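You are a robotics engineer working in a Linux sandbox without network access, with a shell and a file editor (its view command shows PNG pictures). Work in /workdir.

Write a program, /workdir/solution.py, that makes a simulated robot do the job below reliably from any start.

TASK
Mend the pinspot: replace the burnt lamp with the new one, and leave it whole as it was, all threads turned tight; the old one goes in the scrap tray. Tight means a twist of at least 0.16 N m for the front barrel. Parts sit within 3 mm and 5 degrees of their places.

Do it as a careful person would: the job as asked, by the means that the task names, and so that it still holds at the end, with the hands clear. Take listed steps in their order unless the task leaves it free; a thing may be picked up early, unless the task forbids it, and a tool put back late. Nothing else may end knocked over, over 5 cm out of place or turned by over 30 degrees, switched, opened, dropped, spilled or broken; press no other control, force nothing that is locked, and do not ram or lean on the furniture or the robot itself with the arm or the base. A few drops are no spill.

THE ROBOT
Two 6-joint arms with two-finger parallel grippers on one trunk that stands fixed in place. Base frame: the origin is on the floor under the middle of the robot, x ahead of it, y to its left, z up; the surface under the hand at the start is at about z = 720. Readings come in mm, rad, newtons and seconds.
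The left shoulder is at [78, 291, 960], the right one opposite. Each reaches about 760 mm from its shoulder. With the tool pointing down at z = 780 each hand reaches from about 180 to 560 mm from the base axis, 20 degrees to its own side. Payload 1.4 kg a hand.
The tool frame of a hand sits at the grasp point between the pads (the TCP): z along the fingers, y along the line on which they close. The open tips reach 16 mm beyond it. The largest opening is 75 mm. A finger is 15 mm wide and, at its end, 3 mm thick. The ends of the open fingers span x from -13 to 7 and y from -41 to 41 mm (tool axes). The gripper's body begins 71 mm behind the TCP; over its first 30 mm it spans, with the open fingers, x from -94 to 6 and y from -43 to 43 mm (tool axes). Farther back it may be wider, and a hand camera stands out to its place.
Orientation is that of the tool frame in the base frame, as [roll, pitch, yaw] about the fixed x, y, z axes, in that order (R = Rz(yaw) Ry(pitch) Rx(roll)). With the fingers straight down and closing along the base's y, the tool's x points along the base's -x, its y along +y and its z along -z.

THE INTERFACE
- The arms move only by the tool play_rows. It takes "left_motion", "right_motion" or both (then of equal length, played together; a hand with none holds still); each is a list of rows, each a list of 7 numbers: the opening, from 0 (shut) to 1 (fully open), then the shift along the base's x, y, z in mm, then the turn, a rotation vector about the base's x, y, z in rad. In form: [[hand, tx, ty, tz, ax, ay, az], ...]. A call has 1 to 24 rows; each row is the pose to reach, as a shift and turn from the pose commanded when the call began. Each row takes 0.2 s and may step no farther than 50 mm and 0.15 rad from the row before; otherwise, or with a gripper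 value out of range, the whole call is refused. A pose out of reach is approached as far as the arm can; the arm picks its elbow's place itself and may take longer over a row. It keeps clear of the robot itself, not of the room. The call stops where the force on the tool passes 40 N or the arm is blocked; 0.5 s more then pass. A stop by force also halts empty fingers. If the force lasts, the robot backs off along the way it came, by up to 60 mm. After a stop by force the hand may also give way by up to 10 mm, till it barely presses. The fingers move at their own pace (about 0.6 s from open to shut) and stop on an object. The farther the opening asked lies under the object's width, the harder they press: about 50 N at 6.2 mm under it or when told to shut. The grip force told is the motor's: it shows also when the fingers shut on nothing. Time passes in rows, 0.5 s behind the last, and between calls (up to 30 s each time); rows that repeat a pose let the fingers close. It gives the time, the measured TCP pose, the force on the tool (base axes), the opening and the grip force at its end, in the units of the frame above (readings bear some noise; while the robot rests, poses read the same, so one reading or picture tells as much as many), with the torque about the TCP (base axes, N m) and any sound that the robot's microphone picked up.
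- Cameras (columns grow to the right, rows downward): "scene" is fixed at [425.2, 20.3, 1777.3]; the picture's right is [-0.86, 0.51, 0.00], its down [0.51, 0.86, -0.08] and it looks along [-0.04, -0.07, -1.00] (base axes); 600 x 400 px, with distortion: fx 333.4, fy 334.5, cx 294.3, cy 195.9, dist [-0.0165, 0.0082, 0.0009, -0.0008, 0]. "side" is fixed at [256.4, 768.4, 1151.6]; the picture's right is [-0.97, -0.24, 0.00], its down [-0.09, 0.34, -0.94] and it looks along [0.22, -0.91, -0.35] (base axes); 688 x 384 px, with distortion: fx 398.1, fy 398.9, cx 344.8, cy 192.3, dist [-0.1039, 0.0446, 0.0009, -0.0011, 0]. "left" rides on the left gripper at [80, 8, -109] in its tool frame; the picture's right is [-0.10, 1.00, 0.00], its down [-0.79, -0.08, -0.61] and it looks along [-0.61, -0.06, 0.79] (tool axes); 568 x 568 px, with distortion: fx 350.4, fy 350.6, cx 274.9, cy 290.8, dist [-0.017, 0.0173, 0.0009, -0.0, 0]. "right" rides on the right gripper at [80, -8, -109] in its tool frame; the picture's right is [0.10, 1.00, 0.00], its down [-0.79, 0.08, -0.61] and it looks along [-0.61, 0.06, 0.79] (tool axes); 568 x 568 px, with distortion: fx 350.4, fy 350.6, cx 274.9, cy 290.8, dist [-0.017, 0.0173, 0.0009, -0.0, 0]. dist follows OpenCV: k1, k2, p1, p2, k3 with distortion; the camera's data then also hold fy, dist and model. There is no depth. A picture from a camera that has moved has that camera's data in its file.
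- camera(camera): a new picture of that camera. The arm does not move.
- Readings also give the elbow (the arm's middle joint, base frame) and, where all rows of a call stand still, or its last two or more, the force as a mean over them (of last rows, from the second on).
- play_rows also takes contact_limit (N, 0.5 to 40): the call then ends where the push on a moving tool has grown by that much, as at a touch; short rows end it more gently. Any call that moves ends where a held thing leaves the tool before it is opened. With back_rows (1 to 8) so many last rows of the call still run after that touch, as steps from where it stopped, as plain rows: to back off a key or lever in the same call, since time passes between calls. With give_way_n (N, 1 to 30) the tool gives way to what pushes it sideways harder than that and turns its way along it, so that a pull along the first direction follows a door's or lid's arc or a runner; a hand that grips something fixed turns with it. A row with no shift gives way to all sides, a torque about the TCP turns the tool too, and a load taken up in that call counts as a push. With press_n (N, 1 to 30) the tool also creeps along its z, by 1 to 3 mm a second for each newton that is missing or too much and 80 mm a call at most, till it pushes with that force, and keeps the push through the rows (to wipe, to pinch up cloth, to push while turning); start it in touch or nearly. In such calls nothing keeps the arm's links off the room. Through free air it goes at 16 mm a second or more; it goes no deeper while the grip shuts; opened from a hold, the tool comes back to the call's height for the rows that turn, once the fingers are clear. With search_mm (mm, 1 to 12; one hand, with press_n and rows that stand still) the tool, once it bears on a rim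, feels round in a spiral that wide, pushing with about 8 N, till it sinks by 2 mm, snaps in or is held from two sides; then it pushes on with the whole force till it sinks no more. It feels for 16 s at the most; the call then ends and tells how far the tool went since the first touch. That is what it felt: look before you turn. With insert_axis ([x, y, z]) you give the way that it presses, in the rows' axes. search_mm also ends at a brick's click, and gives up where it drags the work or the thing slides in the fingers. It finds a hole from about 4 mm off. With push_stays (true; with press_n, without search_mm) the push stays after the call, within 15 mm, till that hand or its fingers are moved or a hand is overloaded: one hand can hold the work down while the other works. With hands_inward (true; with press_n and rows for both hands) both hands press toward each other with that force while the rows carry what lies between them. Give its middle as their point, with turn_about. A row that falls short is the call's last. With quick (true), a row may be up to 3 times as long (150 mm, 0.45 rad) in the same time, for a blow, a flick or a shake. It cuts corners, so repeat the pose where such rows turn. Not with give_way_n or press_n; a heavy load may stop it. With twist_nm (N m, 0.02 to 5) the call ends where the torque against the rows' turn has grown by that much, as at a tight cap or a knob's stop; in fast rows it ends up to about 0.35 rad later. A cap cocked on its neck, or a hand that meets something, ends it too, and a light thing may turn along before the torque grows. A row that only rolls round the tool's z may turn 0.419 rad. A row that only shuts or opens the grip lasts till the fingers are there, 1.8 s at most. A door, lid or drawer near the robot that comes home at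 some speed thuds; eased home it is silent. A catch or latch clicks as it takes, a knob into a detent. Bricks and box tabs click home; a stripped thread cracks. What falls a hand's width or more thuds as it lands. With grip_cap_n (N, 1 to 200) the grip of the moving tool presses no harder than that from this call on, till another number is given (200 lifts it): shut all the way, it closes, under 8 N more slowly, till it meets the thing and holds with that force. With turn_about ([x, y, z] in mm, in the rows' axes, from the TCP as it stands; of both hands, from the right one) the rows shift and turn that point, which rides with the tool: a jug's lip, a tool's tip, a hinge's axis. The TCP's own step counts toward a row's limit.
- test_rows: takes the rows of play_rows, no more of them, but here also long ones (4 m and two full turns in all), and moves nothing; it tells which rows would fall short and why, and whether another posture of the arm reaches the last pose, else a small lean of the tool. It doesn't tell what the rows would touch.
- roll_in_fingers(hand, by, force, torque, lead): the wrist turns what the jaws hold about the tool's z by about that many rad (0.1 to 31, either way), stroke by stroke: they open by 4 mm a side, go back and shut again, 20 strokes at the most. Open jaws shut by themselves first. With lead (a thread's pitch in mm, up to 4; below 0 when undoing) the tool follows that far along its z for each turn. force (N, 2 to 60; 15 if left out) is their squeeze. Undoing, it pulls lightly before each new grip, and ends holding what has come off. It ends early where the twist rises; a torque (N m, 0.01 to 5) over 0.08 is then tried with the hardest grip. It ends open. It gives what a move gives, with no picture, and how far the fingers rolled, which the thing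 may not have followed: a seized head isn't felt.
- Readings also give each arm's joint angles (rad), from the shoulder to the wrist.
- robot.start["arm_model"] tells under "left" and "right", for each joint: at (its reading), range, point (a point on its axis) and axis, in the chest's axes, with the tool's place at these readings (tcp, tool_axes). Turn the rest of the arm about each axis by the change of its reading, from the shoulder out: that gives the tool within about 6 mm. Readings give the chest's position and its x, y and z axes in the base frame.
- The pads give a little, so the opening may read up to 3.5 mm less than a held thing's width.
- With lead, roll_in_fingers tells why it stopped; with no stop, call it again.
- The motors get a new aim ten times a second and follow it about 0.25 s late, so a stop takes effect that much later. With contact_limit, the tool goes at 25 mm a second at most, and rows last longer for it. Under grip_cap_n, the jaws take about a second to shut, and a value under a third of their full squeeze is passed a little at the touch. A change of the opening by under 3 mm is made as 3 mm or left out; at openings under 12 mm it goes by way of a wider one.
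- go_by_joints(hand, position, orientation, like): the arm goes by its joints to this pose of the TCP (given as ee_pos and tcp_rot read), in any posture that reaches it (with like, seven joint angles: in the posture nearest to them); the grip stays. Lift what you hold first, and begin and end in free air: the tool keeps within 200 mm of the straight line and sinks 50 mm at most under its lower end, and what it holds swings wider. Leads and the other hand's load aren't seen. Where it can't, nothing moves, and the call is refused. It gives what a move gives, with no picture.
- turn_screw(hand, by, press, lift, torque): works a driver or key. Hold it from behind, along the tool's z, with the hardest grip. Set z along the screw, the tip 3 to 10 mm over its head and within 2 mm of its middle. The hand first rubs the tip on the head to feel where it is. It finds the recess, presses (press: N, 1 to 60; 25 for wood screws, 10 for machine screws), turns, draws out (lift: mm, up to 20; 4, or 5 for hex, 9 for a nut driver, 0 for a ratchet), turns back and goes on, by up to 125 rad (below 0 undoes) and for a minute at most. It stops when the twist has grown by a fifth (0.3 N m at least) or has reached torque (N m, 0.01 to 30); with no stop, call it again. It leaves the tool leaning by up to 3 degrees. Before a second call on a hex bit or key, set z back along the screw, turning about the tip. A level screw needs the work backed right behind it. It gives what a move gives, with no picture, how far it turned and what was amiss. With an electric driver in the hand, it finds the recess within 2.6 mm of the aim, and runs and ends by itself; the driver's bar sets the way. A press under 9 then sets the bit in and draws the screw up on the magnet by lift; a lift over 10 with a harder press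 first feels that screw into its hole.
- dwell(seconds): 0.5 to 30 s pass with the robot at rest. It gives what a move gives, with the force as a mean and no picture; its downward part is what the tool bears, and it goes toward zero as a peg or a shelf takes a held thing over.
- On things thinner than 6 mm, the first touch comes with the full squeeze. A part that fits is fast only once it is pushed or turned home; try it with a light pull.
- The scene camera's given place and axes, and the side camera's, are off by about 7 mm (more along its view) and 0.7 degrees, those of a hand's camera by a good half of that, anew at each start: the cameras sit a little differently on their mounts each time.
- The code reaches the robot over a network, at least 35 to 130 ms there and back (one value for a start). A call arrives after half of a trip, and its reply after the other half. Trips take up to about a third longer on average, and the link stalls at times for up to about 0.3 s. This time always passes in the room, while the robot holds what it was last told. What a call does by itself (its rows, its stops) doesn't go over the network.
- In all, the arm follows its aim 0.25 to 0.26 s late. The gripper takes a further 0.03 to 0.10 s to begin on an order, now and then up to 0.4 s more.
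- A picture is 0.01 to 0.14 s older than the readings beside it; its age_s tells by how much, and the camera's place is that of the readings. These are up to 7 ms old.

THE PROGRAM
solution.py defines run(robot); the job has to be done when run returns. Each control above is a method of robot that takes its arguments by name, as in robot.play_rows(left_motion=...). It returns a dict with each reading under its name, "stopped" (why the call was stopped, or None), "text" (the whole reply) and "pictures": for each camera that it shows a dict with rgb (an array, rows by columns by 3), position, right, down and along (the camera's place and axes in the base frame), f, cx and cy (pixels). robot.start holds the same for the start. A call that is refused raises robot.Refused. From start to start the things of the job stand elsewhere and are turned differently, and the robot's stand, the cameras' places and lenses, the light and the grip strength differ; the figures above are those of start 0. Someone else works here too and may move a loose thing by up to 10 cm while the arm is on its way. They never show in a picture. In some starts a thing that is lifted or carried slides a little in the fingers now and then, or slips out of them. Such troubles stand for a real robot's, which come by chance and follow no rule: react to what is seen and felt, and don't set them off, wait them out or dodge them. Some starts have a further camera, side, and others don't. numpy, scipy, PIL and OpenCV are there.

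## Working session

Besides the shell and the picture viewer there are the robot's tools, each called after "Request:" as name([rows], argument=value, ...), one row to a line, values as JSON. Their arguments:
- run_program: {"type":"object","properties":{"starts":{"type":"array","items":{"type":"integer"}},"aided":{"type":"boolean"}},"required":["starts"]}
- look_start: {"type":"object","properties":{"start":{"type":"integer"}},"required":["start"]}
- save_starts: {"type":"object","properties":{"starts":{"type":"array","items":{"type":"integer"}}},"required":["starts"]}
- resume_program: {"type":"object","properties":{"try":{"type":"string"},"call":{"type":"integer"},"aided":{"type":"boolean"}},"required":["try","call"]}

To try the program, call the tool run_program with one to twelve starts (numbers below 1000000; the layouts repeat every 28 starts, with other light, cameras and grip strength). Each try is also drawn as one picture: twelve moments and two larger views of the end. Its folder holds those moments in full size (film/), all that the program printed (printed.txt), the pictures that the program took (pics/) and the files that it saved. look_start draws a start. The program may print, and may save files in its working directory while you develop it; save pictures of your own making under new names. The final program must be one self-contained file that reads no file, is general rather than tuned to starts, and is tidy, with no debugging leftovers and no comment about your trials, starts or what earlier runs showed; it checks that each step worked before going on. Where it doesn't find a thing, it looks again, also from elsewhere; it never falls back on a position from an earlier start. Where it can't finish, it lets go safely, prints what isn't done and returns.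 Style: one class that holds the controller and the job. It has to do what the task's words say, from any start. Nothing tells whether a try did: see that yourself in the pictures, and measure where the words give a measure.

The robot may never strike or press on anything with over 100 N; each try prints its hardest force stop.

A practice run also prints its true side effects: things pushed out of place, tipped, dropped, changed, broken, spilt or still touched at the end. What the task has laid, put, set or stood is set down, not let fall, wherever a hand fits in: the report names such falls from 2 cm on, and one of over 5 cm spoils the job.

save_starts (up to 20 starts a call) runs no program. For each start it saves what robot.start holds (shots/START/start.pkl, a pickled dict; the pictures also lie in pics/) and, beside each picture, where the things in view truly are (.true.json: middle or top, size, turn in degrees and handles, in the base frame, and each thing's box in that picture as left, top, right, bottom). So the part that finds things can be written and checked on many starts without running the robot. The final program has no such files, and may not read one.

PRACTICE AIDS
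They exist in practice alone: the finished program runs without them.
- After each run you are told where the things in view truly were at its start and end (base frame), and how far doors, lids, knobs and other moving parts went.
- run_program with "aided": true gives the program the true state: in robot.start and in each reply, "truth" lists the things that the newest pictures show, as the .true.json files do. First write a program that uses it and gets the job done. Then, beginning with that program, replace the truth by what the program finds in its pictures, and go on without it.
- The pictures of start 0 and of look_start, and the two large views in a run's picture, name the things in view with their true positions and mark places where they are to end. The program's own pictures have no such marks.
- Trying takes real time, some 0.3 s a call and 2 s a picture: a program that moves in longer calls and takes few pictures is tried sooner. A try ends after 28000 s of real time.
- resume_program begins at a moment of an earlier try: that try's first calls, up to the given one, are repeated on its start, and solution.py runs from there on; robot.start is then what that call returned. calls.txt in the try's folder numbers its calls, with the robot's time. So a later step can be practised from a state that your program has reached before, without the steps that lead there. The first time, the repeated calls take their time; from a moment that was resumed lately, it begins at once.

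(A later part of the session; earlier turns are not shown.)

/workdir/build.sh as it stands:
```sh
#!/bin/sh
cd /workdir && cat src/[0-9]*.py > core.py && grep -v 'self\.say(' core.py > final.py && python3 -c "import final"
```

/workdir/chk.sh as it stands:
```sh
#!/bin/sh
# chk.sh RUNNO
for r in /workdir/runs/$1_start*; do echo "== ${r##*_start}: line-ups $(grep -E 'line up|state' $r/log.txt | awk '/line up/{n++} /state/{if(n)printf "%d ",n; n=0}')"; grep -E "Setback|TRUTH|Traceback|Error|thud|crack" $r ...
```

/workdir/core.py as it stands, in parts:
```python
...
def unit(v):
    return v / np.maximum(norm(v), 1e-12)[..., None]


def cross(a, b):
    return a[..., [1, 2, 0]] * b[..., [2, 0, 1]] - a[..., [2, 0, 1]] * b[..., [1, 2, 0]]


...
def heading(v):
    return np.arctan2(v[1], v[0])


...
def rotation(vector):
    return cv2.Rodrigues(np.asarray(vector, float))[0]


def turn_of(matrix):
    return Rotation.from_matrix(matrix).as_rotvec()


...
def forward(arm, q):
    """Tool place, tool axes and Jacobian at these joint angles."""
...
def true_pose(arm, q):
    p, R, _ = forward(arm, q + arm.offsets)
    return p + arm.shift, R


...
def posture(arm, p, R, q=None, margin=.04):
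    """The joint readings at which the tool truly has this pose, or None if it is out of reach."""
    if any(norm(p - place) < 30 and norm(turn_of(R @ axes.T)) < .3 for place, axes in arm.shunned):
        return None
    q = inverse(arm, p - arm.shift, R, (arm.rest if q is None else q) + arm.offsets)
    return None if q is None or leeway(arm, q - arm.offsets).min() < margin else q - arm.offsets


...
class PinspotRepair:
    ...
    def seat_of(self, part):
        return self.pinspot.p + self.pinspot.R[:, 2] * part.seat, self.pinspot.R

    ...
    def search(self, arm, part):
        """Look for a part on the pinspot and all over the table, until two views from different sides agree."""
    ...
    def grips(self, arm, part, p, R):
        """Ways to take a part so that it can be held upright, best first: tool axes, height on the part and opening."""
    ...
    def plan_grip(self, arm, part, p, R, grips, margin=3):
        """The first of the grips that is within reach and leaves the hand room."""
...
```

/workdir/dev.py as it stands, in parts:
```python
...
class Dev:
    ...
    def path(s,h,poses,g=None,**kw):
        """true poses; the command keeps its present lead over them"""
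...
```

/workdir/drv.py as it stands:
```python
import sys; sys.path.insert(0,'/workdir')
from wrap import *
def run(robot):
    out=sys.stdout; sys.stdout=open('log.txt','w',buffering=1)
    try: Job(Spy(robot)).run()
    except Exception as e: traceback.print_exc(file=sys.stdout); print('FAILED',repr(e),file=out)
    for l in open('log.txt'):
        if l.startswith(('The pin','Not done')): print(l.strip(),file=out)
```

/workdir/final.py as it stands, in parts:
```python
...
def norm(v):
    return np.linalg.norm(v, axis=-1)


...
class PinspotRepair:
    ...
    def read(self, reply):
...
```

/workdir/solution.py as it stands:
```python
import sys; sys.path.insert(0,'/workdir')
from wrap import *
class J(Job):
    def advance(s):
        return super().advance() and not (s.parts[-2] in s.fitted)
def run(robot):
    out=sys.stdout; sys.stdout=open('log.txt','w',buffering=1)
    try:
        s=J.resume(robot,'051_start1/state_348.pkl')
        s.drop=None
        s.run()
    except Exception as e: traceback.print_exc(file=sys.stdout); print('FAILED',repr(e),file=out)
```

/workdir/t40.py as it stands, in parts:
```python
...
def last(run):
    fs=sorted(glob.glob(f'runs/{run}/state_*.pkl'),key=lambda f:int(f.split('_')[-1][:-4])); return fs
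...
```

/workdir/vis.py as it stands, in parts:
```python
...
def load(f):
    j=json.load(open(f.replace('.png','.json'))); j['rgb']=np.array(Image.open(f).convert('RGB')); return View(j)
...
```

```bash
cd /workdir; grep -v "lower\|  plug" runs/055_start1/log.txt | cut -c1-170 | head -80
```

```text
[350 t692 c1]   loose lens tube (array([ 360.8, -133.4,  739.4]), array([-0.8, -0.6,  0. ]), 0.64, np.float64(1.47))
[352 t698 c1]   at grip [-0.1 -0.6  1.1]
[354 t702 c1] state ['new lamp'] held [None, 'lens tube'] scrapped True tight False
[357 t711 c2]   grasp 0.53 [-32.6   0.3  -4.8] [57.3 -0.  -0. ] 
[359 t717 c3]   at spot [ 1.4  0.8 -0.8]
[363 t722 c3]   loose lens tube (array([321.9, -79.3, 740.2]), array([-0.6,  0.8,  0. ]), 0.62, np.float64(1.49))
[363 t722 c3] state ['new lamp'] held [None, None] scrapped True tight False
[366 t732 c3]   loose lens tube (array([320.5, -83.1, 741.9]), array([-0.6,  0.8,  0. ]), 0.66, np.float64(1.57))
[371 t741 c3]   at grip [-0.5  2.   1.7]
[373 t745 c3] state ['new lamp'] held [None, 'lens tube'] scrapped True tight False
[375 t751 c4]   grasp 0.93 [18.4  0.1 19.9] [-42.6  -0.2 -38.3] 
[377 t757 c4]   at spot [5.3 4.7 0.5]
[381 t762 c4]   loose lens tube (array([331.8, -70.5, 747.3]), array([0., 0., 1.]), 0.74, np.float64(1.25))
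[381 t762 c4] state ['new lamp'] held [None, None] scrapped True tight False
[383 t767 c5]   loose lens tube (array([330.5, -73.2, 745.7]), array([-0., -0.,  1.]), 0.61, np.float64(1.2))
[388 t776 c5]   at grip [-0.5  0.5 -0.5]
[390 t781 c5] state ['new lamp'] held [None, 'lens tube'] scrapped True tight False
[392 t786 c6]   grasp 0.7 [ 8.1  0.3 25.3] [-23.7  -0.4 -52.2] 
[392 t786 c6]   line up [  1.8   5.1 146.2] pin 0.86 116 [459.7 -19.8 720. ] [0.2 0.1]
[394 t789 c6]   grasp 0.73 [ 8.1  0.3 25.1] [-23.4  -0.4 -52.3] 
[394 t789 c6]   line up [ -0.1   1.  125.3] pin 0.85 127 [459.5 -19.9 719.9] [0.2 0.2]
[412 t819 c6] state ['new lamp', 'lens tube'] held [None, None] scrapped True tight False
[414 t824 c6]   loose filter lens (array([ 299.4, -191.2,  728. ]), array([ 0.,  0., -1.]), 0.72, np.float64(1.63))
[418 t832 c6]   at grip [-0.5 -1.2  0.3]
[420 t837 c6] state ['new lamp', 'lens tube'] held [None, 'filter lens'] scrapped True tight False
[421 t840 c7] 
Setback: the right arm was stopped in row 4 (right hand): the held thing left the tool; the commanded pose is now the measured one.
[424 t845 c7]   fell back? 0.28 40 2.0 0.0
[426 t848 c8]   loose filter lens (array([ 306.1, -189.1,  727. ]), array([ 0., -0., -1.]), 0.76, np.float64(1.25))
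[428 t852 c8]   loose filter lens (array([ 305. , -188.7,  726.6]), array([ 0.,  0., -1.]), 0.74, np.float64(1.71))
[428 t852 c9] state ['new lamp', 'lens tube'] held [None, None] scrapped True tight False
[430 t858 c9]   loose filter lens (array([ 304.8, -187.3,  727.9]), array([ 0.,  0., -1.]), 0.64, np.float64(1.35))
[434 t865 c9]   at grip [-1.3 -0.1  0.3]
[436 t870 c9] 
Setback: the right arm was stopped in row 8 (right hand): the held thing left the tool; the commanded pose is now the measured one.
[439 t876 c9]   fell back? 0.27 39 2.2 0.0
[441 t880 c10]   loose filter lens (array([ 314.1, -196.5,  726.9]), array([-0.,  0., -1.]), 0.74, np.float64(1.26))
[443 t883 c10]   loose filter lens (array([ 312.9, -195.6,  727.2]), array([ 0.,  0., -1.]), 0.77, np.float64(1.74))
[443 t883 c11] state ['new lamp', 'lens tube'] held [None, None] scrapped True tight False
[445 t889 c11]   loose filter lens (array([ 312.5, -193.8,  728.1]), array([ 0.,  0., -1.]), 0.65, np.float64(1.57))
[449 t897 c11]   at grip [-2.   0.   0.7]
[451 t901 c11] state ['new lamp', 'lens tube'] held [None, 'filter lens'] scrapped True tight False
[454 t909 c12]   grasp 0.53 [-7.4  0.3  4.5] [44.7 -0.2 35.8] 
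[456 t915 c12]   at spot [2.4 0.3 3.5]
[460 t920 c12]   loose filter lens (array([319.8, -83.2, 742.8]), array([ 0.4, -0.9,  0. ]), 0.66, np.float64(1.54))
[460 t920 c12] state ['new lamp', 'lens tube'] held [None, None] scrapped True tight False
[463 t931 c13]   loose filter lens (array([320.6, -78.8, 741. ]), array([ 0.4, -0.9, -0. ]), 0.58, np.float64(1.52))
[467 t940 c13]   at grip [10.3  1.8  4.5]
[467 t940 c13] 
Setback: the right hand does not get to [325. -89. 750.].
      470 TRUTH amber filter lens [326.0, -75.0, 743.0] -> [280.0, -95.0, 743.0] tilt 90
[475 t958 c14]   loose filter lens (array([285. , -97.2, 741.7]), array([ 0.4, -0.9, -0. ]), 0.61, np.float64(1.52))
[477 t963 c14]   loose filter lens (array([282.3, -96. , 741. ]), array([ 0.4, -0.9, -0. ]), 0.59, np.float64(1.45))
[482 t972 c14]   at grip [-0.7 -0.2 -0.4]
[484 t977 c14] state ['new lamp', 'lens tube'] held [None, 'filter lens'] scrapped True tight False
[487 t986 c15]   grasp 0.64 [13.7  0.2 13.9] [-44.5   0.3 -36.1] 
[489 t991 c15]   at spot [ 3.1  1.8 -3.3]
[493 t996 c15]   loose filter lens (array([ 346.4, -161.3,  731.8]), array([-0.,  0.,  1.]), 0.43, np.float64(1.12))
[493 t996 c15] state ['new lamp', 'lens tube'] held [None, None] scrapped True tight False
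[495 t1001 c16]   loose filter lens (array([ 349.2, -160.9,  731.8]), array([-0.,  0.,  1.]), 0.34, np.float64(1.1))
[498 t1008 c16]   at grip [ 0.3 -0.5  0.3]
[500 t1013 c16] state ['new lamp', 'lens tube'] held [None, 'filter lens'] scrapped True tight False
[502 t1018 c16]   grasp 0.6 [-3.4  0.6 35.3] [-25.7   0.1 -51.2] SLID
[502 t1018 c16]   below 0.61 -0.8
[502 t1018 c16]   line up [ 16.8   7.6 158.8] pin 0.9 153 [457.9 -18.2 718.8] [0.4 0.2]
[504 t1021 c16]   grasp 0.57 [-3.3  0.6 35.3] [-25.7   0.1 -51.2] 
[504 t1021 c16]   below 0.77 0.0
[504 t1021 c16]   line up [ -1.    0.8 135. ] pin 0.9 153 [458.3 -18.  718.8] [0.4 0.2]
[515 t1040 c17] state ['new lamp', 'lens tube', 'filter lens'] held [None, None] scrapped True tight False
The pinspot is mended.
```

```bash
cd /workdir; ./build.sh; cp drv.py solution.py
```

```text
(no output)
```

Request:
run_program(starts=[43,44,45,46,47,48,49,50,51,52,53,54], aided=true)

```text
start 43: the program ran to its end; ended at 1092 s after 512 calls; force stops 0; side effects: none; picture: runs/056_start43/film.png
truly, at the start (base frame, mm): amber filter lens middle [505.0, 30.0, 848.0], turned -90.0 degrees; new lamp middle [525.0, 167.0, 734.0], turned 132.0 degrees; front barrel middle [505.0, 30.0, 826.0], turned -90.0 degrees; scrap tray top [471.0, -205.0, 724.0], turned -105.0 degrees; scrap tray middle [471.0, -205.0, 736.0], turned -105.0 degrees; pinspot body middle [505.0, 30.0, 758.0], turned -90.0 degrees
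truly, at the end (base frame, mm): amber filter lens middle [523.0, 8.0, 848.0], turned -99.0 degrees; new lamp middle [523.0, 9.0, 804.0], turned 101.0 degrees; front barrel middle [523.0, 9.0, 826.0], turned -42.0 degrees; burnt lamp middle [479.0, -214.0, 738.0], turned -39.0 degrees; scrap tray top [471.0, -205.0, 724.0], turned -105.0 degrees; scrap tray middle [471.0, -205.0, 736.0], turned -105.0 degrees
The pinspot is mended.

start 44: the program ran to its end; ended at 899 s after 456 calls; force stops 0; side effects: none; picture: runs/056_start44/film.png
truly, at the start (base frame, mm): amber filter lens middle [455.0, -20.0, 848.0], turned -90.0 degrees; new lamp middle [509.0, 201.0, 734.0], turned 162.0 degrees; front barrel middle [455.0, -20.0, 826.0], turned -90.0 degrees; scrap tray top [500.0, -230.0, 724.0], turned -123.0 degrees; pinspot body middle [455.0, -20.0, 758.0], turned -90.0 degrees; lamp block middle [422.0, 317.0, 729.0], turned -90.0 degrees; scrap tray middle [500.0, -230.0, 736.0], turned -123.0 degrees
truly, at the end (base frame, mm): lens tube middle [456.0, -19.0, 817.0], turned -92.0 degrees; amber filter lens middle [456.0, -19.0, 848.0], turned -90.0 degrees; new lamp middle [455.0, -20.0, 804.0], turned 179.0 degrees; front barrel middle [455.0, -20.0, 826.0], turned -69.0 degrees; burnt lamp middle [505.0, -251.0, 738.0], turned -18.0 degrees; scrap tray top [499.0, -231.0, 724.0], turned -123.0 degrees; lamp block middle [422.0, 317.0, 729.0], turned -90.0 degrees; scrap tray middle [499.0, -231.0, 736.0], turned -123.0 degrees
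The pinspot is mended.

start 45: the program ran to its end; ended at 955 s after 481 calls; force stops 0; side effects: none; picture: runs/056_start45/film.png
truly, at the start (base frame, mm): amber filter lens middle [505.0, 30.0, 848.0], turned -90.0 degrees; new lamp middle [584.0, 153.0, 734.0], turned -142.0 degrees; front barrel middle [505.0, 30.0, 826.0], turned -90.0 degrees; scrap tray top [506.0, -167.0, 724.0], turned -105.0 degrees; scrap tray middle [506.0, -167.0, 736.0], turned -105.0 degrees; pinspot body middle [505.0, 30.0, 758.0], turned -90.0 degrees; lamp block middle [513.0, 337.0, 729.0], turned -72.0 degrees
truly, at the end (base frame, mm): lens tube middle [504.0, 30.0, 817.0], turned -95.0 degrees; amber filter lens middle [504.0, 29.0, 848.0], turned -92.0 degrees; new lamp middle [505.0, 30.0, 804.0], turned 159.0 degrees; front barrel middle [505.0, 30.0, 826.0], turned -81.0 degrees; burnt lamp middle [514.0, -192.0, 738.0], turned -11.0 degrees; scrap tray top [506.0, -167.0, 724.0], turned -105.0 degrees; lamp block middle [513.0, 337.0, 729.0], turned -72.0 degrees; scrap tray middle [506.0, -167.0, 736.0], turned -105.0 degrees
The pinspot is mended.

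start 46: the program ran to its end; ended at 869 s after 423 calls; force stops 0; side effects: none; picture: runs/056_start46/film.png
truly, at the start (base frame, mm): amber filter lens middle [505.0, 30.0, 848.0], turned -90.0 degrees; new lamp middle [458.0, 191.0, 734.0], turned -177.0 degrees; front barrel middle [505.0, 30.0, 826.0], turned -90.0 degrees; scrap tray top [481.0, -217.0, 724.0], turned -99.0 degrees; pinspot body middle [505.0, 30.0, 758.0], turned -90.0 degrees; scrap tray middle [481.0, -217.0, 736.0], turned -99.0 degrees; lamp block middle [582.0, 352.0, 729.0], turned -119.0 degrees
truly, at the end (base frame, mm): lens tube middle [506.0, 30.0, 817.0], turned -105.0 degrees; amber filter lens middle [505.0, 30.0, 848.0], turned -107.0 degrees; new lamp middle [505.0, 30.0, 804.0], turned 112.0 degrees; front barrel middle [505.0, 30.0, 826.0], turned -139.0 degrees; burnt lamp middle [479.0, -236.0, 738.0], turned -41.0 degrees; scrap tray top [481.0, -217.0, 724.0], turned -99.0 degrees; scrap tray middle [481.0, -217.0, 736.0], turned -99.0 degrees; lamp block middle [582.0, 352.0, 729.0], turned -119.0 degrees
The pinspot is mended.

start 47: the program ran to its end; ended at 1171 s after 618 calls; force stops 0; side effects: none; picture: runs/056_start47/film.png
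truly, at the start (base frame, mm): amber filter lens middle [505.0, -120.0, 848.0], turned -90.0 degrees; new lamp middle [439.0, 115.0, 734.0], turned -162.0 degrees; front barrel middle [505.0, -120.0, 826.0], turned -90.0 degrees; scrap tray top [448.0, -441.0, 724.0], turned -113.0 degrees; pinspot body middle [505.0, -120.0, 758.0], turned -90.0 degrees; scrap tray middle [448.0, -441.0, 736.0], turned -113.0 degrees; pinspot leaflet middle [740.0, -201.0, 853.0], turned -79.0 degrees
truly, at the end (base frame, mm): amber filter lens middle [506.0, -119.0, 848.0], turned -89.0 degrees; new lamp middle [505.0, -120.0, 804.0], turned 92.0 degrees; front barrel middle [505.0, -120.0, 826.0], turned -86.0 degrees; burnt lamp middle [453.0, -442.0, 737.0], turned 164.0 degrees; scrap tray top [452.0, -440.0, 724.0], turned -112.0 degrees; scrap tray middle [452.0, -440.0, 736.0], turned -112.0 degrees; pinspot body middle [505.0, -120.0, 758.0], turned -90.0 degrees
The pinspot is mended.

start 48: the program ran to its end; ended at 901 s after 432 calls; force stops 0; side effects: none; picture: runs/056_start48/film.png
truly, at the start (base frame, mm): amber filter lens middle [455.0, 80.0, 848.0], turned -90.0 degrees; new lamp middle [492.0, 310.0, 733.0], turned 117.0 degrees; front barrel middle [455.0, 80.0, 826.0], turned -90.0 degrees; scrap tray top [397.0, -220.0, 724.0], turned -98.0 degrees; pinspot body middle [455.0, 80.0, 758.0], turned -90.0 degrees; scrap tray middle [397.0, -220.0, 736.0], turned -98.0 degrees; lamp block middle [490.0, 412.0, 729.0], turned -87.0 degrees; pinspot leaflet middle [673.0, 157.0, 853.0], turned -95.0 degrees
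truly, at the end (base frame, mm): lens tube middle [454.0, 79.0, 817.0], turned -93.0 degrees; amber filter lens middle [455.0, 79.0, 848.0], turned -93.0 degrees; new lamp middle [455.0, 80.0, 804.0], turned 175.0 degrees; front barrel middle [455.0, 80.0, 826.0], turned -32.0 degrees; burnt lamp middle [396.0, -231.0, 738.0], turned -49.0 degrees; scrap tray top [397.0, -220.0, 724.0], turned -98.0 degrees; scrap tray middle [397.0, -220.0, 736.0], turned -98.0 degrees; lamp block middle [490.0, 412.0, 729.0], turned -87.0 degrees; pinspot body middle [455.0, 80.0, 758.0], turned -90.0 degrees
The pinspot is mended.

start 49: the program ran to its end; ended at 929 s after 459 calls; force stops 0; side effects: none; picture: runs/056_start49/film.png
truly, at the start (base frame, mm): amber filter lens middle [505.0, 30.0, 848.0], turned -90.0 degrees; new lamp middle [406.0, 195.0, 734.0], turned -162.0 degrees; front barrel middle [505.0, 30.0, 826.0], turned -90.0 degrees; scrap tray top [467.0, -158.0, 724.0], turned -114.0 degrees; scrap tray middle [467.0, -158.0, 736.0], turned -114.0 degrees; pinspot body middle [505.0, 30.0, 758.0], turned -90.0 degrees
truly, at the end (base frame, mm): lens tube middle [505.0, 29.0, 817.0], turned -96.0 degrees; amber filter lens middle [506.0, 29.0, 848.0], turned -97.0 degrees; new lamp middle [505.0, 30.0, 804.0], turned -168.0 degrees; front barrel middle [505.0, 30.0, 826.0], turned -144.0 degrees; burnt lamp middle [475.0, -146.0, 737.0], turned 151.0 degrees; scrap tray top [473.0, -156.0, 724.0], turned -112.0 degrees; scrap tray middle [473.0, -156.0, 736.0], turned -112.0 degrees
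The pinspot is mended.

start 50: the program ran to its end; ended at 911 s after 455 calls; force stops 0; side effects: none; picture: runs/056_start50/film.png
truly, at the start (base frame, mm): amber filter lens middle [455.0, 30.0, 848.0], turned -90.0 degrees; new lamp middle [303.0, 311.0, 734.0], turned -118.0 degrees; front barrel middle [455.0, 30.0, 826.0], turned -90.0 degrees; scrap tray top [517.0, -248.0, 724.0], turned -85.0 degrees; lamp block middle [404.0, 207.0, 729.0], turned -101.0 degrees; pinspot body middle [455.0, 30.0, 758.0], turned -90.0 degrees; scrap tray middle [517.0, -248.0, 736.0], turned -85.0 degrees; pinspot leaflet middle [722.0, 114.0, 853.0], turned -103.0 degrees
truly, at the end (base frame, mm): lens tube middle [456.0, 30.0, 817.0], turned -93.0 degrees; amber filter lens middle [456.0, 30.0, 848.0], turned -93.0 degrees; new lamp middle [455.0, 30.0, 804.0], turned 159.0 degrees; front barrel middle [455.0, 30.0, 826.0], turned -92.0 degrees; burnt lamp middle [527.0, -259.0, 738.0], turned -23.0 degrees; scrap tray top [517.0, -248.0, 724.0], turned -85.0 degrees; lamp block middle [404.0, 207.0, 729.0], turned -101.0 degrees; scrap tray middle [517.0, -248.0, 736.0], turned -85.0 degrees
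The pinspot is mended.

start 51: the program ran to its end; ended at 990 s after 486 calls; force stops 0; side effects: none; picture: runs/056_start51/film.png
truly, at the start (base frame, mm): amber filter lens middle [505.0, 30.0, 848.0], turned -90.0 degrees; new lamp middle [363.0, 112.0, 734.0], turned 174.0 degrees; front barrel middle [505.0, 30.0, 826.0], turned -90.0 degrees; scrap tray top [459.0, -229.0, 724.0], turned -129.0 degrees; pinspot body middle [505.0, 30.0, 758.0], turned -90.0 degrees; scrap tray middle [459.0, -229.0, 736.0], turned -129.0 degrees; lamp block middle [478.0, 349.0, 729.0], turned -78.0 degrees
truly, at the end (base frame, mm): amber filter lens middle [503.0, 30.0, 848.0], turned -139.0 degrees; new lamp middle [504.0, 29.0, 804.0], turned 177.0 degrees; front barrel middle [504.0, 29.0, 826.0], turned -140.0 degrees; burnt lamp middle [459.0, -214.0, 738.0], turned 168.0 degrees; scrap tray top [459.0, -229.0, 724.0], turned -129.0 degrees; lamp block middle [478.0, 349.0, 729.0], turned -78.0 degrees; scrap tray middle [459.0, -229.0, 736.0], turned -129.0 degrees
The pinspot is mended.

start 52: the program ran to its end; ended at 913 s after 458 calls; force stops 0; side effects: none; picture: runs/056_start52/film.png
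truly, at the start (base frame, mm): amber filter lens middle [405.0, 80.0, 848.0], turned -90.0 degrees; new lamp middle [411.0, 362.0, 733.0], turned -139.0 degrees; front barrel middle [405.0, 80.0, 826.0], turned -90.0 degrees; scrap tray top [453.0, -183.0, 724.0], turned -83.0 degrees; lamp block middle [387.0, 281.0, 729.0], turned -83.0 degrees; pinspot body middle [405.0, 80.0, 758.0], turned -90.0 degrees; pinspot leaflet middle [617.0, 201.0, 853.0], turned -85.0 degrees; scrap tray middle [453.0, -183.0, 736.0], turned -83.0 degrees
truly, at the end (base frame, mm): lens tube middle [405.0, 80.0, 817.0], turned -93.0 degrees; amber filter lens middle [405.0, 80.0, 848.0], turned -95.0 degrees; new lamp middle [405.0, 80.0, 804.0], turned 141.0 degrees; front barrel middle [405.0, 80.0, 826.0], turned -69.0 degrees; burnt lamp middle [461.0, -198.0, 737.0], turned -8.0 degrees; scrap tray top [453.0, -183.0, 724.0], turned -83.0 degrees; lamp block middle [387.0, 281.0, 729.0], turned -83.0 degrees; scrap tray middle [453.0, -183.0, 736.0], turned -83.0 degrees; pinspot body middle [405.0, 80.0, 758.0], turned -90.0 degrees; pinspot leaflet middle [617.0, 201.0, 853.0], turned -85.0 degrees
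The pinspot is mended.

start 53: the program ran to its end; ended at 886 s after 439 calls; force stops 0; side effects: none; picture: runs/056_start53/film.png
truly, at the start (base frame, mm): amber filter lens middle [405.0, 130.0, 848.0], turned -90.0 degrees; new lamp middle [508.0, 222.0, 733.0], turned 129.0 degrees; front barrel middle [405.0, 130.0, 826.0], turned -90.0 degrees; scrap tray top [307.0, -166.0, 724.0], turned -77.0 degrees; scrap tray middle [307.0, -166.0, 736.0], turned -77.0 degrees; pinspot body middle [405.0, 130.0, 758.0], turned -90.0 degrees; lamp block middle [412.0, 415.0, 729.0], turned -87.0 degrees
truly, at the end (base frame, mm): lens tube middle [406.0, 131.0, 817.0], turned -89.0 degrees; amber filter lens middle [405.0, 130.0, 848.0], turned -90.0 degrees; new lamp middle [405.0, 130.0, 804.0], turned 160.0 degrees; front barrel middle [405.0, 130.0, 826.0], turned -145.0 degrees; burnt lamp middle [307.0, -175.0, 738.0], turned -39.0 degrees; scrap tray top [307.0, -166.0, 724.0], turned -77.0 degrees; lamp block middle [412.0, 415.0, 729.0], turned -87.0 degrees; scrap tray middle [307.0, -166.0, 736.0], turned -77.0 degrees; pinspot body middle [405.0, 130.0, 758.0], turned -90.0 degrees
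The pinspot is mended.

start 54: the program ran to its end; ended at 924 s after 450 calls; force stops 0; side effects: none; picture: runs/056_start54/film.png
truly, at the start (base frame, mm): amber filter lens middle [455.0, 30.0, 848.0], turned -90.0 degrees; new lamp middle [409.0, 187.0, 734.0], turned -151.0 degrees; front barrel middle [455.0, 30.0, 826.0], turned -90.0 degrees; scrap tray top [437.0, -250.0, 724.0], turned -93.0 degrees; pinspot body middle [455.0, 30.0, 758.0], turned -90.0 degrees; scrap tray middle [437.0, -250.0, 736.0], turned -93.0 degrees; pinspot leaflet middle [703.0, -58.0, 853.0], turned -99.0 degrees; lamp block middle [626.0, 285.0, 729.0], turned -118.0 degrees
truly, at the end (base frame, mm): lens tube middle [456.0, 30.0, 817.0], turned -87.0 degrees; amber filter lens middle [456.0, 29.0, 848.0], turned -87.0 degrees; new lamp middle [455.0, 30.0, 804.0], turned 107.0 degrees; front barrel middle [455.0, 30.0, 826.0], turned -67.0 degrees; burnt lamp middle [439.0, -244.0, 738.0], turned 168.0 degrees; scrap tray top [437.0, -250.0, 724.0], turned -93.0 degrees; scrap tray middle [437.0, -250.0, 736.0], turned -93.0 degrees
The pinspot is mended.
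```

```bash
cd /workdir; cp final.py fallback_056.py; ./chk.sh 056 10; grep -h "SLID\|missed by" runs/056_start*/log.txt | cut -c1-120 | head -20; python3 - <<'E'
import re,glob,numpy as np
for key in ('at grip','at spot'):
    v=[(round(float(np.linalg.norm(np.array(m.split(),float))),1),f.split('/')[1][9:]) for f in glob.glob('runs/056_start*/log.txt') for m in re.findall(key+r' \[(.*?)\]',open(f).read())]
    print(key,len(v),sorted(v)[-6:])
E
```

```text
== 43: line-ups 3 2 2 
      1 Setback: the right arm was stopped in row 10 (right hand): the arm was blocked; the commanded pose is now the measured one.
      1       208 TRUTH pinspot body [506.0, 29.0, 758.0] -> [515.0, 19.0, 758.0] tilt 0
      1 Setback: the right arm was stopped in row 10 (right hand): the arm was blocked; the commanded pose is now the measured one.
      1       241 TRUTH pinspot body [515.0, 18.0, 758.0] -> [525.0, 7.0, 758.0] tilt 0
== 44: line-ups 3 2 2 
== 45: line-ups 6 2 2 
== 46: line-ups 3 2 2 
== 47: line-ups 7 7 2 2 
      1 Setback: the new lamp does not go into its place.
== 48: line-ups 3 2 2 
== 49: line-ups 5 2 2 
== 50: line-ups 3 2 2 
== 51: line-ups 2 2 2 
== 52: line-ups 3 2 2 
== 53: line-ups 3 2 2 
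== 54: line-ups 3 2 2 
[158 t330 c14]   grasp 0.89 [18.9  0.2 38.3] [-27.9   0.  -50.1] SLID
[234 t490 c19]   grasp 0.66 [40.1  0.2  7. ] [-57.3  -0.3  -0.9] SLID
[203 t426 c16]   grasp 0.96 [30.7  1.3 32.4] [-40.6  -1.6 -40.4] SLID
[211 t436 c17]   grasp 0.85 [26.5  1.2 26.2] [-37.6  -0.9 -43.2] SLID
[262 t533 c21]   grasp 0.7 [33.3 -0.1 22.9] [-50.4  -0.2 -27.3] SLID
[213 t436 c16]   grasp 0.97 [30.3  0.7 32.3] [-43.4  -0.6 -37.4] SLID
[163 t324 c14]   grasp 0.84 [20.1  0.4 42.6] [-21.3  -0.3 -53.2] SLID
[214 t437 c17]   grasp 0.86 [24.8  0.6 31.5] [-39.3  -0.5 -41.6] SLID
at grip 104 [(4.2, '45'), (4.2, '52'), (5.8, '51'), (6.5, '51'), (6.9, '43'), (6.9, '43')]
at spot 42 [(3.9, '52'), (4.0, '47'), (4.1, '43'), (4.7, '51'), (5.3, '49'), (5.3, '54')]
```

```bash
cd /workdir; awk '/^\[17[0-9] /,/^\[275 /' runs/056_start43/log.txt | cut -c1-170 | head -70
```

```text
[173 t361 c15]   at grip [-0.7 -0.7 -3.2]
[177 t368 c15]   grasp 0.88 [ 8.2  0.2 23.7] [-24.1   0.1 -52. ] 
[177 t368 c15]   lifted 27.4
[177 t368 c15] state ['burnt lamp'] held [None, 'tube with the lens'] scrapped False tight False
[180 t377 c16]   grasp 0.8 [ 8.1  0.1 24.3] [-24.6   0.2 -51.8] 
[182 t383 c16]   at spot [-0.6  0.8 -1.1]
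[186 t388 c16]   loose tube with the lens (array([ 449.8, -385.3,  753.5]), array([0., 0., 1.]), 0.75, np.float64(1.66))
[186 t388 c16] state ['burnt lamp'] held [None, None] scrapped False tight False
[192 t401 c16]   at grip [ 0.2  0.9 -2.7]
[202 t428 c17]   hold [-32, 34, 13] -50 45 [-0.9 -0.4 -2.6] [-0.9  0.6 10.6]
[203 t431 c17]   unplug 4.0 1.2 [ 0.7 -0.6 -2.8] 33.2
[204 t434 c17]   unplug 6.5 2.2 [ 1.   0.5 -4.4] 33.2
[205 t436 c17]   unplug 9.0 3.0 [ 1.8 -0.5 -7.8] 33.2
[206 t440 c17] 
Setback: the right arm was stopped in row 10 (right hand): the arm was blocked; the commanded pose is now the measured one.
      208 TRUTH pinspot body [506.0, 29.0, 758.0] -> [515.0, 19.0, 758.0] tilt 0
[226 t480 c17]   at grip [-0.6  0.4 -2.2]
[235 t506 c18]   hold [-32, 34, 13] -50 45 [-2.1  0.9 -2.7] [-0.7  0.3 10.1]
[236 t509 c18]   unplug 4.0 1.4 [-2.1 -2.1 -2.8] 33.2
[237 t512 c18]   unplug 6.5 2.1 [-2.8 -2.7 -5.9] 33.2
[238 t514 c18]   unplug 9.0 3.5 [ 1.8  0.7 -7. ] 33.2
[239 t518 c18] 
Setback: the right arm was stopped in row 10 (right hand): the arm was blocked; the commanded pose is now the measured one.
      241 TRUTH pinspot body [515.0, 18.0, 758.0] -> [525.0, 7.0, 758.0] tilt 0
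[257 t556 c18]   at grip [ 0.6  0.6 -2. ]
[266 t581 c18]   hold [-32, 34, 13] -40 45 [-3.5 -1.8 -1.6] [-3.2  2.5 11.2]
[267 t584 c18]   unplug 4.0 1.0 [-1.2 -1.1 -2.8] 33.0
[268 t587 c18]   unplug 6.5 1.8 [-3.3 -3.1 -6.2] 33.0
[269 t589 c18]   unplug 9.0 2.4 [-2.4 -2.2 -7.2] 33.0
[270 t592 c18]   unplug 11.5 3.7 [ 1.1  0.  -9.2] 33.0
     271 heard pop
[271 t594 c18]   unplug 14.0 70.5 [ 2.9  1.4 -0.3] 33.0
[276 t604 c19]   grasp 0.9 [23.2 -0.2 31.7] [-39.    0.4 -41.9] 
[276 t604 c19]   lifted 73.8
[276 t604 c19] state [] held [None, 'burnt lamp'] scrapped False tight False
[282 t622 c20]   grasp 0.75 [24.4 -0.2 31.9] [-43.7   0.7 -37. ] 
[284 t627 c20]   at spot [ 3.3  0.7 -1.4]
[288 t632 c20]   loose burnt lamp (array([ 464.4, -223.1,  733.8]), array([0.3, 0.8, 0.5]), 0.72, np.float64(1.43))
[288 t632 c20]   scrapped (array([ 457.6, -242.2,  722.1]), np.float64(1.43)) True
[288 t632 c20] state [] held [None, None] scrapped True tight False
[291 t642 c21]   loose new lamp (array([517.7, 158.8, 732.1]), array([0.9, 0.4, 0.3]), 0.72, np.float64(1.49))
[295 t650 c21]   at grip [ 0.2  0.8 -1.7]
[297 t654 c21] state [] held ['new lamp', None] scrapped True tight False
[300 t663 c21]   grasp 0.86 [37.4 -0.2  1.3] [-57.3   0.1   1. ] 
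[302 t669 c21]   at spot [ 1.9  0.2 -2.1]
[306 t674 c21]   loose new lamp (array([440.1, 185.9, 732. ]), array([-0.3, -0.9,  0.2]), 0.66, np.float64(1.47))
[306 t674 c21] state [] held [None, None] scrapped True tight False
[308 t678 c22]   loose new lamp (array([438.8, 186.1, 732.5]), array([-0.3, -0.9,  0.3]), 0.72, np.float64(1.48))
[311 t685 c22]   at grip [-0.4  0.5 -1.3]
[313 t689 c22] state [] held ['new lamp', None] scrapped True tight False
[319 t702 c23]   side 0.94 219 [-0.3  1.3 -2.5]
[319 t702 c23]   grasp 0.64 [29.5  0.5 31.6] [-43.2  -1.  -37.6] 
[319 t702 c23]   line up [  2.8   2.3 109. ] pin 0.77 85 [514.5  -3.4 721.6] [ 0.2 -0.1]
[322 t705 c23]   side 0.92 214 [ 0.4  1.  -2.8]
[322 t705 c23]   grasp 0.63 [29.6  0.5 31.3] [-43.4  -1.1 -37.4] 
[322 t705 c23]   line up [ 1.2  1.7 94.5] pin 0.78 90 [513.8  -3.2 721.8] [ 0.5 -0.1]
[325 t711 c23]     lower 11.4 lag 1.3 drift [-0.2 -0.1] [-0.3  0.2  0.1]
[326 t713 c23]     lower 8.0 lag 3.0 drift [-0.  -0.6] [-0.7  0.4  0.6]
[327 t714 c23]     lower 2.0 lag 1.9 drift [-0.  0.] [-1.1  0.5 -0.2]
[328 t716 c23]     lower -0.8 lag 4.1 drift [ 1.8 -0.2] [-4.6  2.2  1.4]
[329 t718 c23]     lower -6.1 lag 3.8 drift [0.8 0.9] [-0.3  0.1  1.1]
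[330 t720 c23]     lower -14.1 lag 1.9 drift [-0.6  0.6] [0.3 0.  2.3]
[331 t722 c23]     lower -15.6 lag 6.5 drift [1.2 0.6] [-1.5  1.2  5.2]
[334 t723 c24]   side 0.93 182 [ 0.3  1.4 -2.6]
[334 t723 c24]   grasp 0.69 [32.4  0.6 26.9] [-48.4  -1.2 -30.6] 
[334 t723 c24]   line up [-2.6  3.8 61.6] pin 0.76 91 [514.1  -3.9 721.6] [ 0.4 -0.2]
[337 t729 c24] state ['new lamp'] held [None, None] scrapped True tight False
[343 t743 c24]   at grip [ 0.6 -0.1  1.9]
[345 t748 c24]   plug 6.0 57.5 [2.3 1.  6.9] 33.2 False
     346 heard snap
```

```bash
cd /workdir; grep -n "state" runs/056_start47/log.txt | cut -c1-120; awk '/held \[.new lamp/{f=1} f' runs/056_start47/log.txt | cut -c1-150 | head -60
```

```text
2:[33 t62 c5] state ['burnt lamp', 'tube with the lens', 'front barrel'] held [None, None] scrapped False tight False
5:[37 t70 c6] state ['burnt lamp', 'tube with the lens', 'front barrel'] held [None, None] scrapped False tight False
7:[68 t124 c11] state ['burnt lamp', 'tube with the lens', 'front barrel'] held [None, None] scrapped False tight False
24:[162 t321 c13] state ['burnt lamp', 'tube with the lens'] held [None, 'front barrel'] scrapped False tight False
28:[170 t337 c14] state ['burnt lamp', 'tube with the lens'] held [None, None] scrapped False tight False
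32:[181 t357 c14] state ['burnt lamp'] held [None, 'tube with the lens'] scrapped False tight False
36:[189 t373 c15] state ['burnt lamp'] held [None, None] scrapped False tight False
48:[215 t435 c16] state [] held [None, 'burnt lamp'] scrapped False tight False
53:[227 t464 c17] state [] held [None, None] scrapped True tight False
56:[237 t487 c18] state [] held ['new lamp', None] scrapped True tight False
126:[339 t658 c22] state [] held [None, None] scrapped True tight False
129:[348 t674 c23] state [] held ['new lamp', None] scrapped True tight False
194:[432 t806 c26] state ['new lamp'] held [None, None] scrapped True tight False
203:[447 t840 c26] state ['new lamp'] held [None, None] scrapped True tight False
206:[454 t856 c27] state ['new lamp'] held [None, 'tube with the lens'] scrapped True tight False
224:[475 t892 c28] state ['new lamp', 'tube with the lens'] held [None, None] scrapped True tight False
227:[485 t911 c28] state ['new lamp', 'tube with the lens'] held [None, 'front barrel'] scrapped True tight False
249:[509 t954 c29] state ['new lamp', 'tube with the lens', 'front barrel'] held [None, None] scrapped True tight False
282:[617 t1167 c31] state ['new lamp', 'tube with the lens', 'front barrel'] held [None, None] scrapped True tight True
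283:[618 t1172 c31] state ['new lamp', 'tube with the lens', 'front barrel'] held [None, None] scrapped True tight True
[237 t487 c18] state [] held ['new lamp', None] scrapped True tight False
[243 t501 c18]   side 0.94 211 [-0.   2.4 -1.1]
[243 t501 c18]   grasp 0.74 [29.3  0.2 31.5] [-42.1   0.1 -38.9] 
[243 t501 c18]   line up [  0.9   5.6 114.8] pin 0.83 95 [ 495.3 -128.5  721. ] [ 0.3 -0.1]
[246 t504 c19]   side 0.91 200 [ 0.2  2.1 -1.5]
[246 t504 c19]   grasp 0.64 [29.2  0.1 31.7] [-41.7  -0.  -39.3] 
[246 t504 c19]   line up [ 0.5 -0.8 92.4] pin 0.84 98 [ 495.1 -128.2  721.4] [ 0.2 -0.2]
[249 t510 c19]     lower 9.8 lag 2.8 drift [-0.6 -0.4] [ 0.8 -0.6 -0.5]
[250 t512 c19]     lower 10.8 lag 8.8 drift [0.5 0.2] [-0.1 -0.9  0.2]
[251 t513 c19]     lower 11.2 lag 14.2 drift [ 2.1 -0.3] [-0.1 -0.3  0.7]
[252 t515 c19]     lower 5.6 lag 13.6 drift [-0.1  0.4] [ 0.2 -0.4  1.3]
[253 t517 c19]     lower 0.6 lag 13.6 drift [ 0.7 -0.1] [-0.8  0.5  0.8]
[254 t518 c19]     lower 0.4 lag 18.4 drift [2.7 0.4] [0.1 1.2 2.4]
[258 t523 c19]   side 0.9 203 [-0.7  1.1 -2.1]
[258 t523 c19]   grasp 0.7 [29.3  0.2 31.6] [-41.9   0.1 -39.1] 
[258 t523 c19]   line up [  0.8  -3.4 103.7] pin 0.86 97 [ 496.3 -127.6  722.2] [ 0.3 -0.1]
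[261 t529 c19]     lower 17.2 lag 7.3 drift [1.8 0.9] [-2.   1.3  0.7]
[262 t531 c19]     lower 17.2 lag 12.4 drift [ 3. -0.] [-0.4  0.   1.4]
[263 t532 c19]     lower 11.5 lag 11.7 drift [0.5 0.4] [0.  0.1 0.9]
[264 t534 c19]     lower 5.5 lag 10.6 drift [ 0.3 -0.1] [-0.8  0.2  0.3]
[265 t536 c19]     lower 0.5 lag 10.6 drift [-0.3  0.5] [-1.   0.6  1.2]
[266 t537 c19]     lower -0.4 lag 14.7 drift [1.8 0.5] [ 0.5 -1.6  1.4]
[267 t539 c19]     lower -0.2 lag 20.0 drift [4.3 0.7] [-0.8  1.2  2.1]
[271 t543 c19]   side 0.89 201 [ 0.5  2.  -1.3]
[271 t543 c20]   grasp 0.72 [29.3  0.2 31.6] [-41.8   0.  -39.2] 
[271 t543 c20]   line up [  3.   -1.6 102.9] pin 0.84 96 [ 495.  -128.7  721.4] [ 0.3 -0.1]
[274 t550 c20]     lower 15.3 lag 4.7 drift [1.  0.3] [ 1.2 -1.1 -0.4]
[275 t551 c20]     lower 14.0 lag 8.3 drift [0.3 0.1] [-0.2  0.2  0.8]
[276 t553 c20]     lower 10.4 lag 9.8 drift [1.3 0.7] [-0.1  0.3  0.7]
[277 t554 c20]     lower 7.6 lag 12.0 drift [ 0.3 -0.5] [ 0.  -0.4  0.7]
[278 t556 c20]     lower 2.0 lag 11.3 drift [ 0.4 -0.6] [ 0.7  0.3 -0.6]
[279 t558 c20]     lower 0.6 lag 14.9 drift [ 2.4 -0.2] [-1.3  0.8  2.7]
[283 t562 c20]   side 0.91 205 [ 0.   1.3 -1.5]
[283 t562 c20]   grasp 0.69 [29.3  0.1 31.8] [-41.7   0.1 -39.3] 
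[283 t562 c20]   line up [  1.5  -1.6 102.3] pin 0.89 102 [ 495.9 -128.1  721.6] [ 0.4 -0.1]
[286 t568 c20]     lower 11.3 lag 2.6 drift [-0.5 -0.6] [ 0.8  0.  -0.6]
[287 t570 c20]     lower 11.9 lag 8.2 drift [ 0.8 -0.6] [-0.9  1.5  0. ]
[288 t571 c20]     lower 7.4 lag 8.7 drift [1.1 0.1] [0.6 0.5 0.1]
[289 t572 c20]     lower 7.6 lag 10.0 drift [ 1.3 -0.1] [-0.5  0.9  1.4]
[290 t574 c20]     lower 6.1 lag 9.5 drift [ 0.8 -0.5] [ 0.4 -0.5  0.6]
[291 t575 c20]     lower 1.0 lag 9.3 drift [0.8 0.2] [ 0.7 -0.1  0.3]
[292 t577 c20]     lower 0.9 lag 14.2 drift [3.2 0.3] [-0.3 -0.1  2.3]
[296 t581 c20]   side 0.87 196 [ 0.3  1.  -1.7]
[296 t581 c21]   grasp 0.72 [29.2  0.1 31.8] [-41.6  -0.2 -39.4] 
[296 t581 c21]   line up [  2.9  -2.3 101. ] pin 0.91 105 [ 495.6 -127.9  721.8] [ 0.4 -0.1]
[300 t589 c21]     lower 17.3 lag 5.6 drift [1.4 0.8] [ 0.3 -0.9  0.1]
[301 t590 c21]     lower 19.0 lag 12.3 drift [3.4 0.3] [-0.6 -0.3  1.1]
[302 t592 c21]     lower 13.9 lag 12.2 drift [1.2 0.3] [ 0.5 -0.2  0.9]
[303 t594 c21]     lower 8.6 lag 11.9 drift [0.9 0.2] [ 0.3 -0.9  0.8]
[304 t595 c21]     lower 3.5 lag 11.7 drift [-0.2  0.9] [-1.1 -0.3  0.6]
[305 t597 c21]     lower 0.5 lag 13.8 drift [ 0.3 -0.1] [0.2 0.2 0.8]
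[306 t598 c21]     lower -1.1 lag 17.2 drift [2.  0.2] [-0.3  1.4  1.3]
[307 t600 c21]     lower -0.9 lag 22.3 drift [2.8 0.6] [-1.   0.5  2.5]
[311 t605 c21]   side 0.91 204 [ 0.7  1.5 -1.5]
[311 t605 c21]   grasp 0.69 [29.2  0.2 31.9] [-41.4  -0.1 -39.6] 
[311 t605 c21]   line up [  2.9  -2.2 104.9] pin 0.8 93 [ 495.2 -128.5  721.5] [ 0.3 -0.1]
[314 t611 c21]     lower 15.9 lag 6.7 drift [ 1.1 -0. ] [-1.1 -0.2 -0.5]
[315 t613 c21]     lower 15.4 lag 11.2 drift [2.5 0. ] [-0.4  1.   0.8]
[316 t615 c21]     lower 10.1 lag 10.9 drift [ 0.3 -0.4] [ 0.8 -0.1  1.5]
[317 t616 c21]     lower 5.2 lag 11.0 drift [-0.9  0. ] [-0.4  1.3  1.3]
```

```bash
cd /workdir; grep -c "blocked" runs/0[3-5]*_start*/log.txt | grep -v ":0"; cat > t68.py <<'E'
from t44 import *
def leads(arm,q,force):
    J = forward(arm, q)[2][:3]; give = J.T / STIFFNESS[:, None]; straight = np.linalg.solve(J @ give, UP)
    for share in np.linspace(0, 1, 21):
        wanted = force * (UP + share * (straight / straight[2] - UP)); p,R=true_pose(arm, q + give @ wanted); p0,R0=true_pose(arm,q)
        if norm(p - p0) < 90 and norm(wanted) < 33: return round(share,2),round(norm(p-p0)),round(norm(turn_of(R@R0.T)),2),(give@wanted).round(2).tolist(),wanted.round(1).tolist()
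for run in sorted(glob.glob('runs/056_start*')):
    run=run[5:]; log=open(f'runs/{run}/log.txt').read()
    fs=[f for f in last(run) if job(f).fitted==[] or [p.name for p in job(f).fitted]==['burnt lamp']]
    j=fix(job(fs[1])); a=j.right; p,R=j.seat_of(j.burnt); g=j.plan_grip(a,j.burnt,p,R,j.grips(a,j.burnt,p,R)); q=posture(a,g.p,g.R)
    F=[float(x) for x in re.findall(r'unplug (\S+)',log)]
    print(run[9:],F[-1],*[leads(a,q,f)[:3] for f in (9,11.5,14,16.5)],leads(a,q,11.5)[3])
E
python3 t68.py
```

```text
runs/033_start10/log.txt:7
runs/033_start13/log.txt:8
runs/033_start14/log.txt:8
runs/033_start15/log.txt:8
runs/033_start19/log.txt:2
runs/035_start14/log.txt:1
runs/036_start16/log.txt:2
runs/047_start38/log.txt:3
runs/056_start43/log.txt:2
43 14.0 (np.float64(0.0), 68, np.float64(0.19)) (np.float64(0.0), 87, np.float64(0.24)) (np.float64(0.25), 88, np.float64(0.23)) (np.float64(0.45), 87, np.float64(0.2)) [0.0, -0.08, -0.05, -0.12, -0.02, -0.0]
44 19.0 (np.float64(0.0), 58, np.float64(0.17)) (np.float64(0.0), 75, np.float64(0.22)) (np.float64(0.05), 88, np.float64(0.26)) (np.float64(0.25), 88, np.float64(0.24)) [0.0, -0.07, -0.05, -0.11, -0.02, -0.0]
45 11.5 (np.float64(0.0), 67, np.float64(0.19)) (np.float64(0.0), 86, np.float64(0.24)) (np.float64(0.25), 87, np.float64(0.22)) (np.float64(0.45), 86, np.float64(0.2)) [0.0, -0.08, -0.05, -0.11, -0.01, -0.0]
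46 11.5 (np.float64(0.0), 64, np.float64(0.18)) (np.float64(0.0), 82, np.float64(0.22)) (np.float64(0.2), 87, np.float64(0.22)) (np.float64(0.4), 88, np.float64(0.2)) [0.0, -0.08, -0.05, -0.1, -0.02, 0.0]
47 16.5 (np.float64(0.0), 55, np.float64(0.16)) (np.float64(0.0), 70, np.float64(0.2)) (np.float64(0.0), 86, np.float64(0.24)) (np.float64(0.2), 86, np.float64(0.23)) [0.0, -0.07, -0.04, -0.09, -0.02, 0.0]
48 11.5 (np.float64(0.0), 63, np.float64(0.17)) (np.float64(0.0), 81, np.float64(0.22)) (np.float64(0.15), 89, np.float64(0.23)) (np.float64(0.35), 90, np.float64(0.21)) [0.0, -0.08, -0.05, -0.1, -0.03, 0.0]
49 11.5 (np.float64(0.0), 64, np.float64(0.17)) (np.float64(0.0), 82, np.float64(0.22)) (np.float64(0.2), 87, np.float64(0.22)) (np.float64(0.4), 88, np.float64(0.2)) [0.0, -0.08, -0.05, -0.1, -0.02, -0.0]
50 11.5 (np.float64(0.0), 65, np.float64(0.19)) (np.float64(0.0), 83, np.float64(0.25)) (np.float64(0.2), 86, np.float64(0.24)) (np.float64(0.35), 89, np.float64(0.24)) [0.0, -0.07, -0.05, -0.12, -0.02, -0.0]
51 14.0 (np.float64(0.0), 62, np.float64(0.16)) (np.float64(0.0), 80, np.float64(0.21)) (np.float64(0.15), 88, np.float64(0.22)) (np.float64(0.4), 87, np.float64(0.19)) [0.0, -0.08, -0.05, -0.09, -0.02, 0.0]
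52 9.0 (np.float64(0.0), 62, np.float64(0.18)) (np.float64(0.0), 79, np.float64(0.23)) (np.float64(0.15), 87, np.float64(0.24)) (np.float64(0.3), 90, np.float64(0.24)) [0.0, -0.07, -0.05, -0.11, -0.03, 0.0]
53 16.5 (np.float64(0.0), 67, np.float64(0.19)) (np.float64(0.0), 86, np.float64(0.24)) (np.float64(0.25), 87, np.float64(0.22)) (np.float64(0.45), 87, np.float64(0.2)) [0.0, -0.08, -0.05, -0.11, -0.02, -0.0]
54 11.5 (np.float64(0.0), 61, np.float64(0.18)) (np.float64(0.0), 78, np.float64(0.22)) (np.float64(0.1), 89, np.float64(0.25)) (np.float64(0.3), 89, np.float64(0.23)) [0.0, -0.07, -0.05, -0.11, -0.03, 0.0]
```

```bash
cd /workdir; cat > t69.py <<'E'
from t44 import *
import sys
for run in sys.argv[1:]:
  log=open(f'runs/{run}/log.txt').read()
  for n,est in re.findall(r'\[(\d+) t\d+ c\d+\]   line up \[(.*?)\]',log):
    d=pickle.load(open(f'runs/{run}/views/{int(n):03d}.pkl','rb')) if os.path.exists(f'runs/{run}/views/{int(n):03d}.pkl') else None
    if not d or d['held']!='new lamp': continue
    g=re.search(r'\[%s t\d+ c\d+\]   grasp \S+ \[(.*?)\] \[(.*?)\]'%n,log); ax=unit(np.array(g[2].split(),float)); 
    d0=pickle.load(open(f'runs/{run}/views/{int(n)-1:03d}.pkl','rb')); d0=d0 if d0['arm']=='left' else d
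    R=d0['tool'][1]; up=R@ax; T=d['truth']; foot=np.array(est.split(),float)
    e=(foot+up*23.35-UP*38)-(np.array(T['new lamp']['centre'])-T['pinspot body']['centre']); az=heading(cross(R[:,1],UP))
    print(run[9:],n,'h',round(foot[2]-75.6),'err',e@rotation(UP*az),'tilt',round(np.arccos(up[2])/DEG,1),T['new lamp']['tilt'],'az',round(az/DEG))
E
python3 t69.py 056_start47 056_start45 056_start49; awk '/^\[348/,/^\[432/' runs/056_start47/log.txt | grep lower | cut -c1-150 | tail -22
```

```text
[399 t756 c25]     lower 14.5 lag 9.6 drift [2.  0.2] [-0.9  0.9  1. ]
[400 t758 c25]     lower 9.7 lag 9.9 drift [ 1. -1.] [-1.3  1.8  2.9]
[401 t759 c25]     lower 4.5 lag 9.7 drift [0.  0.5] [0.8 0.8 0.8]
[402 t761 c25]     lower 1.3 lag 11.5 drift [1.6 0.5] [ 0.7 -1.   3.7]
[403 t762 c25]     lower 1.5 lag 12.7 drift [2.  0.1] [ 0.3 -0.2  0.6]
[404 t763 c25]     lower 1.6 lag 13.8 drift [ 2.2 -0.1] [ 1.  -0.9  0.5]
[405 t764 c25]     lower 1.6 lag 14.7 drift [2.1 0.2] [ 0.8 -1.   0.9]
[406 t766 c25]     lower 1.2 lag 19.4 drift [2.2 0.7] [ 0.9 -0.1  1.1]
[407 t768 c25]     lower 0.8 lag 24.0 drift [4.2 1.4] [-0.9 -0.1  1.7]
[414 t779 c26]     lower 14.8 lag 4.1 drift [0.6 0. ] [ 0.8 -1.5  0.1]
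[415 t780 c26]     lower 15.6 lag 9.9 drift [ 2.3 -0.4] [ 0.9 -0.1  0.9]
[416 t782 c26]     lower 10.7 lag 10.0 drift [ 1.  -0.6] [ 0.3 -0.3  1.7]
[417 t784 c26]     lower 5.2 lag 9.5 drift [ 0.1 -0.4] [-0.4  0.4  0.2]
[418 t785 c26]     lower 1.3 lag 10.6 drift [0.8 0.4] [-1.2  0.   1.3]
[419 t787 c26]     lower 0.7 lag 15.0 drift [ 2.  -0.2] [ 0.  -0.5  1.1]
[420 t788 c26]     lower 0.7 lag 16.0 drift [2.  0.1] [-1.1 -0.9  1.4]
[421 t789 c26]     lower 0.5 lag 16.8 drift [2.1 0.5] [-0.9  0.2  0.7]
[422 t790 c26]     lower -0.3 lag 17.0 drift [1.7 0.9] [ 0.7 -0.3  1.6]
[423 t792 c26]     lower -5.6 lag 16.7 drift [0.8 1.2] [ 1.1 -0.9  0.7]
[424 t794 c26]     lower -11.4 lag 16.9 drift [1.8 0.2] [-1.3  1.5  0.5]
[425 t796 c26]     lower -14.6 lag 19.6 drift [1.4 0.5] [-2.3  2.4  1.5]
[426 t798 c26]     lower -15.1 lag 25.1 drift [1.6 0.3] [-2.7  2.4  4.2]
```

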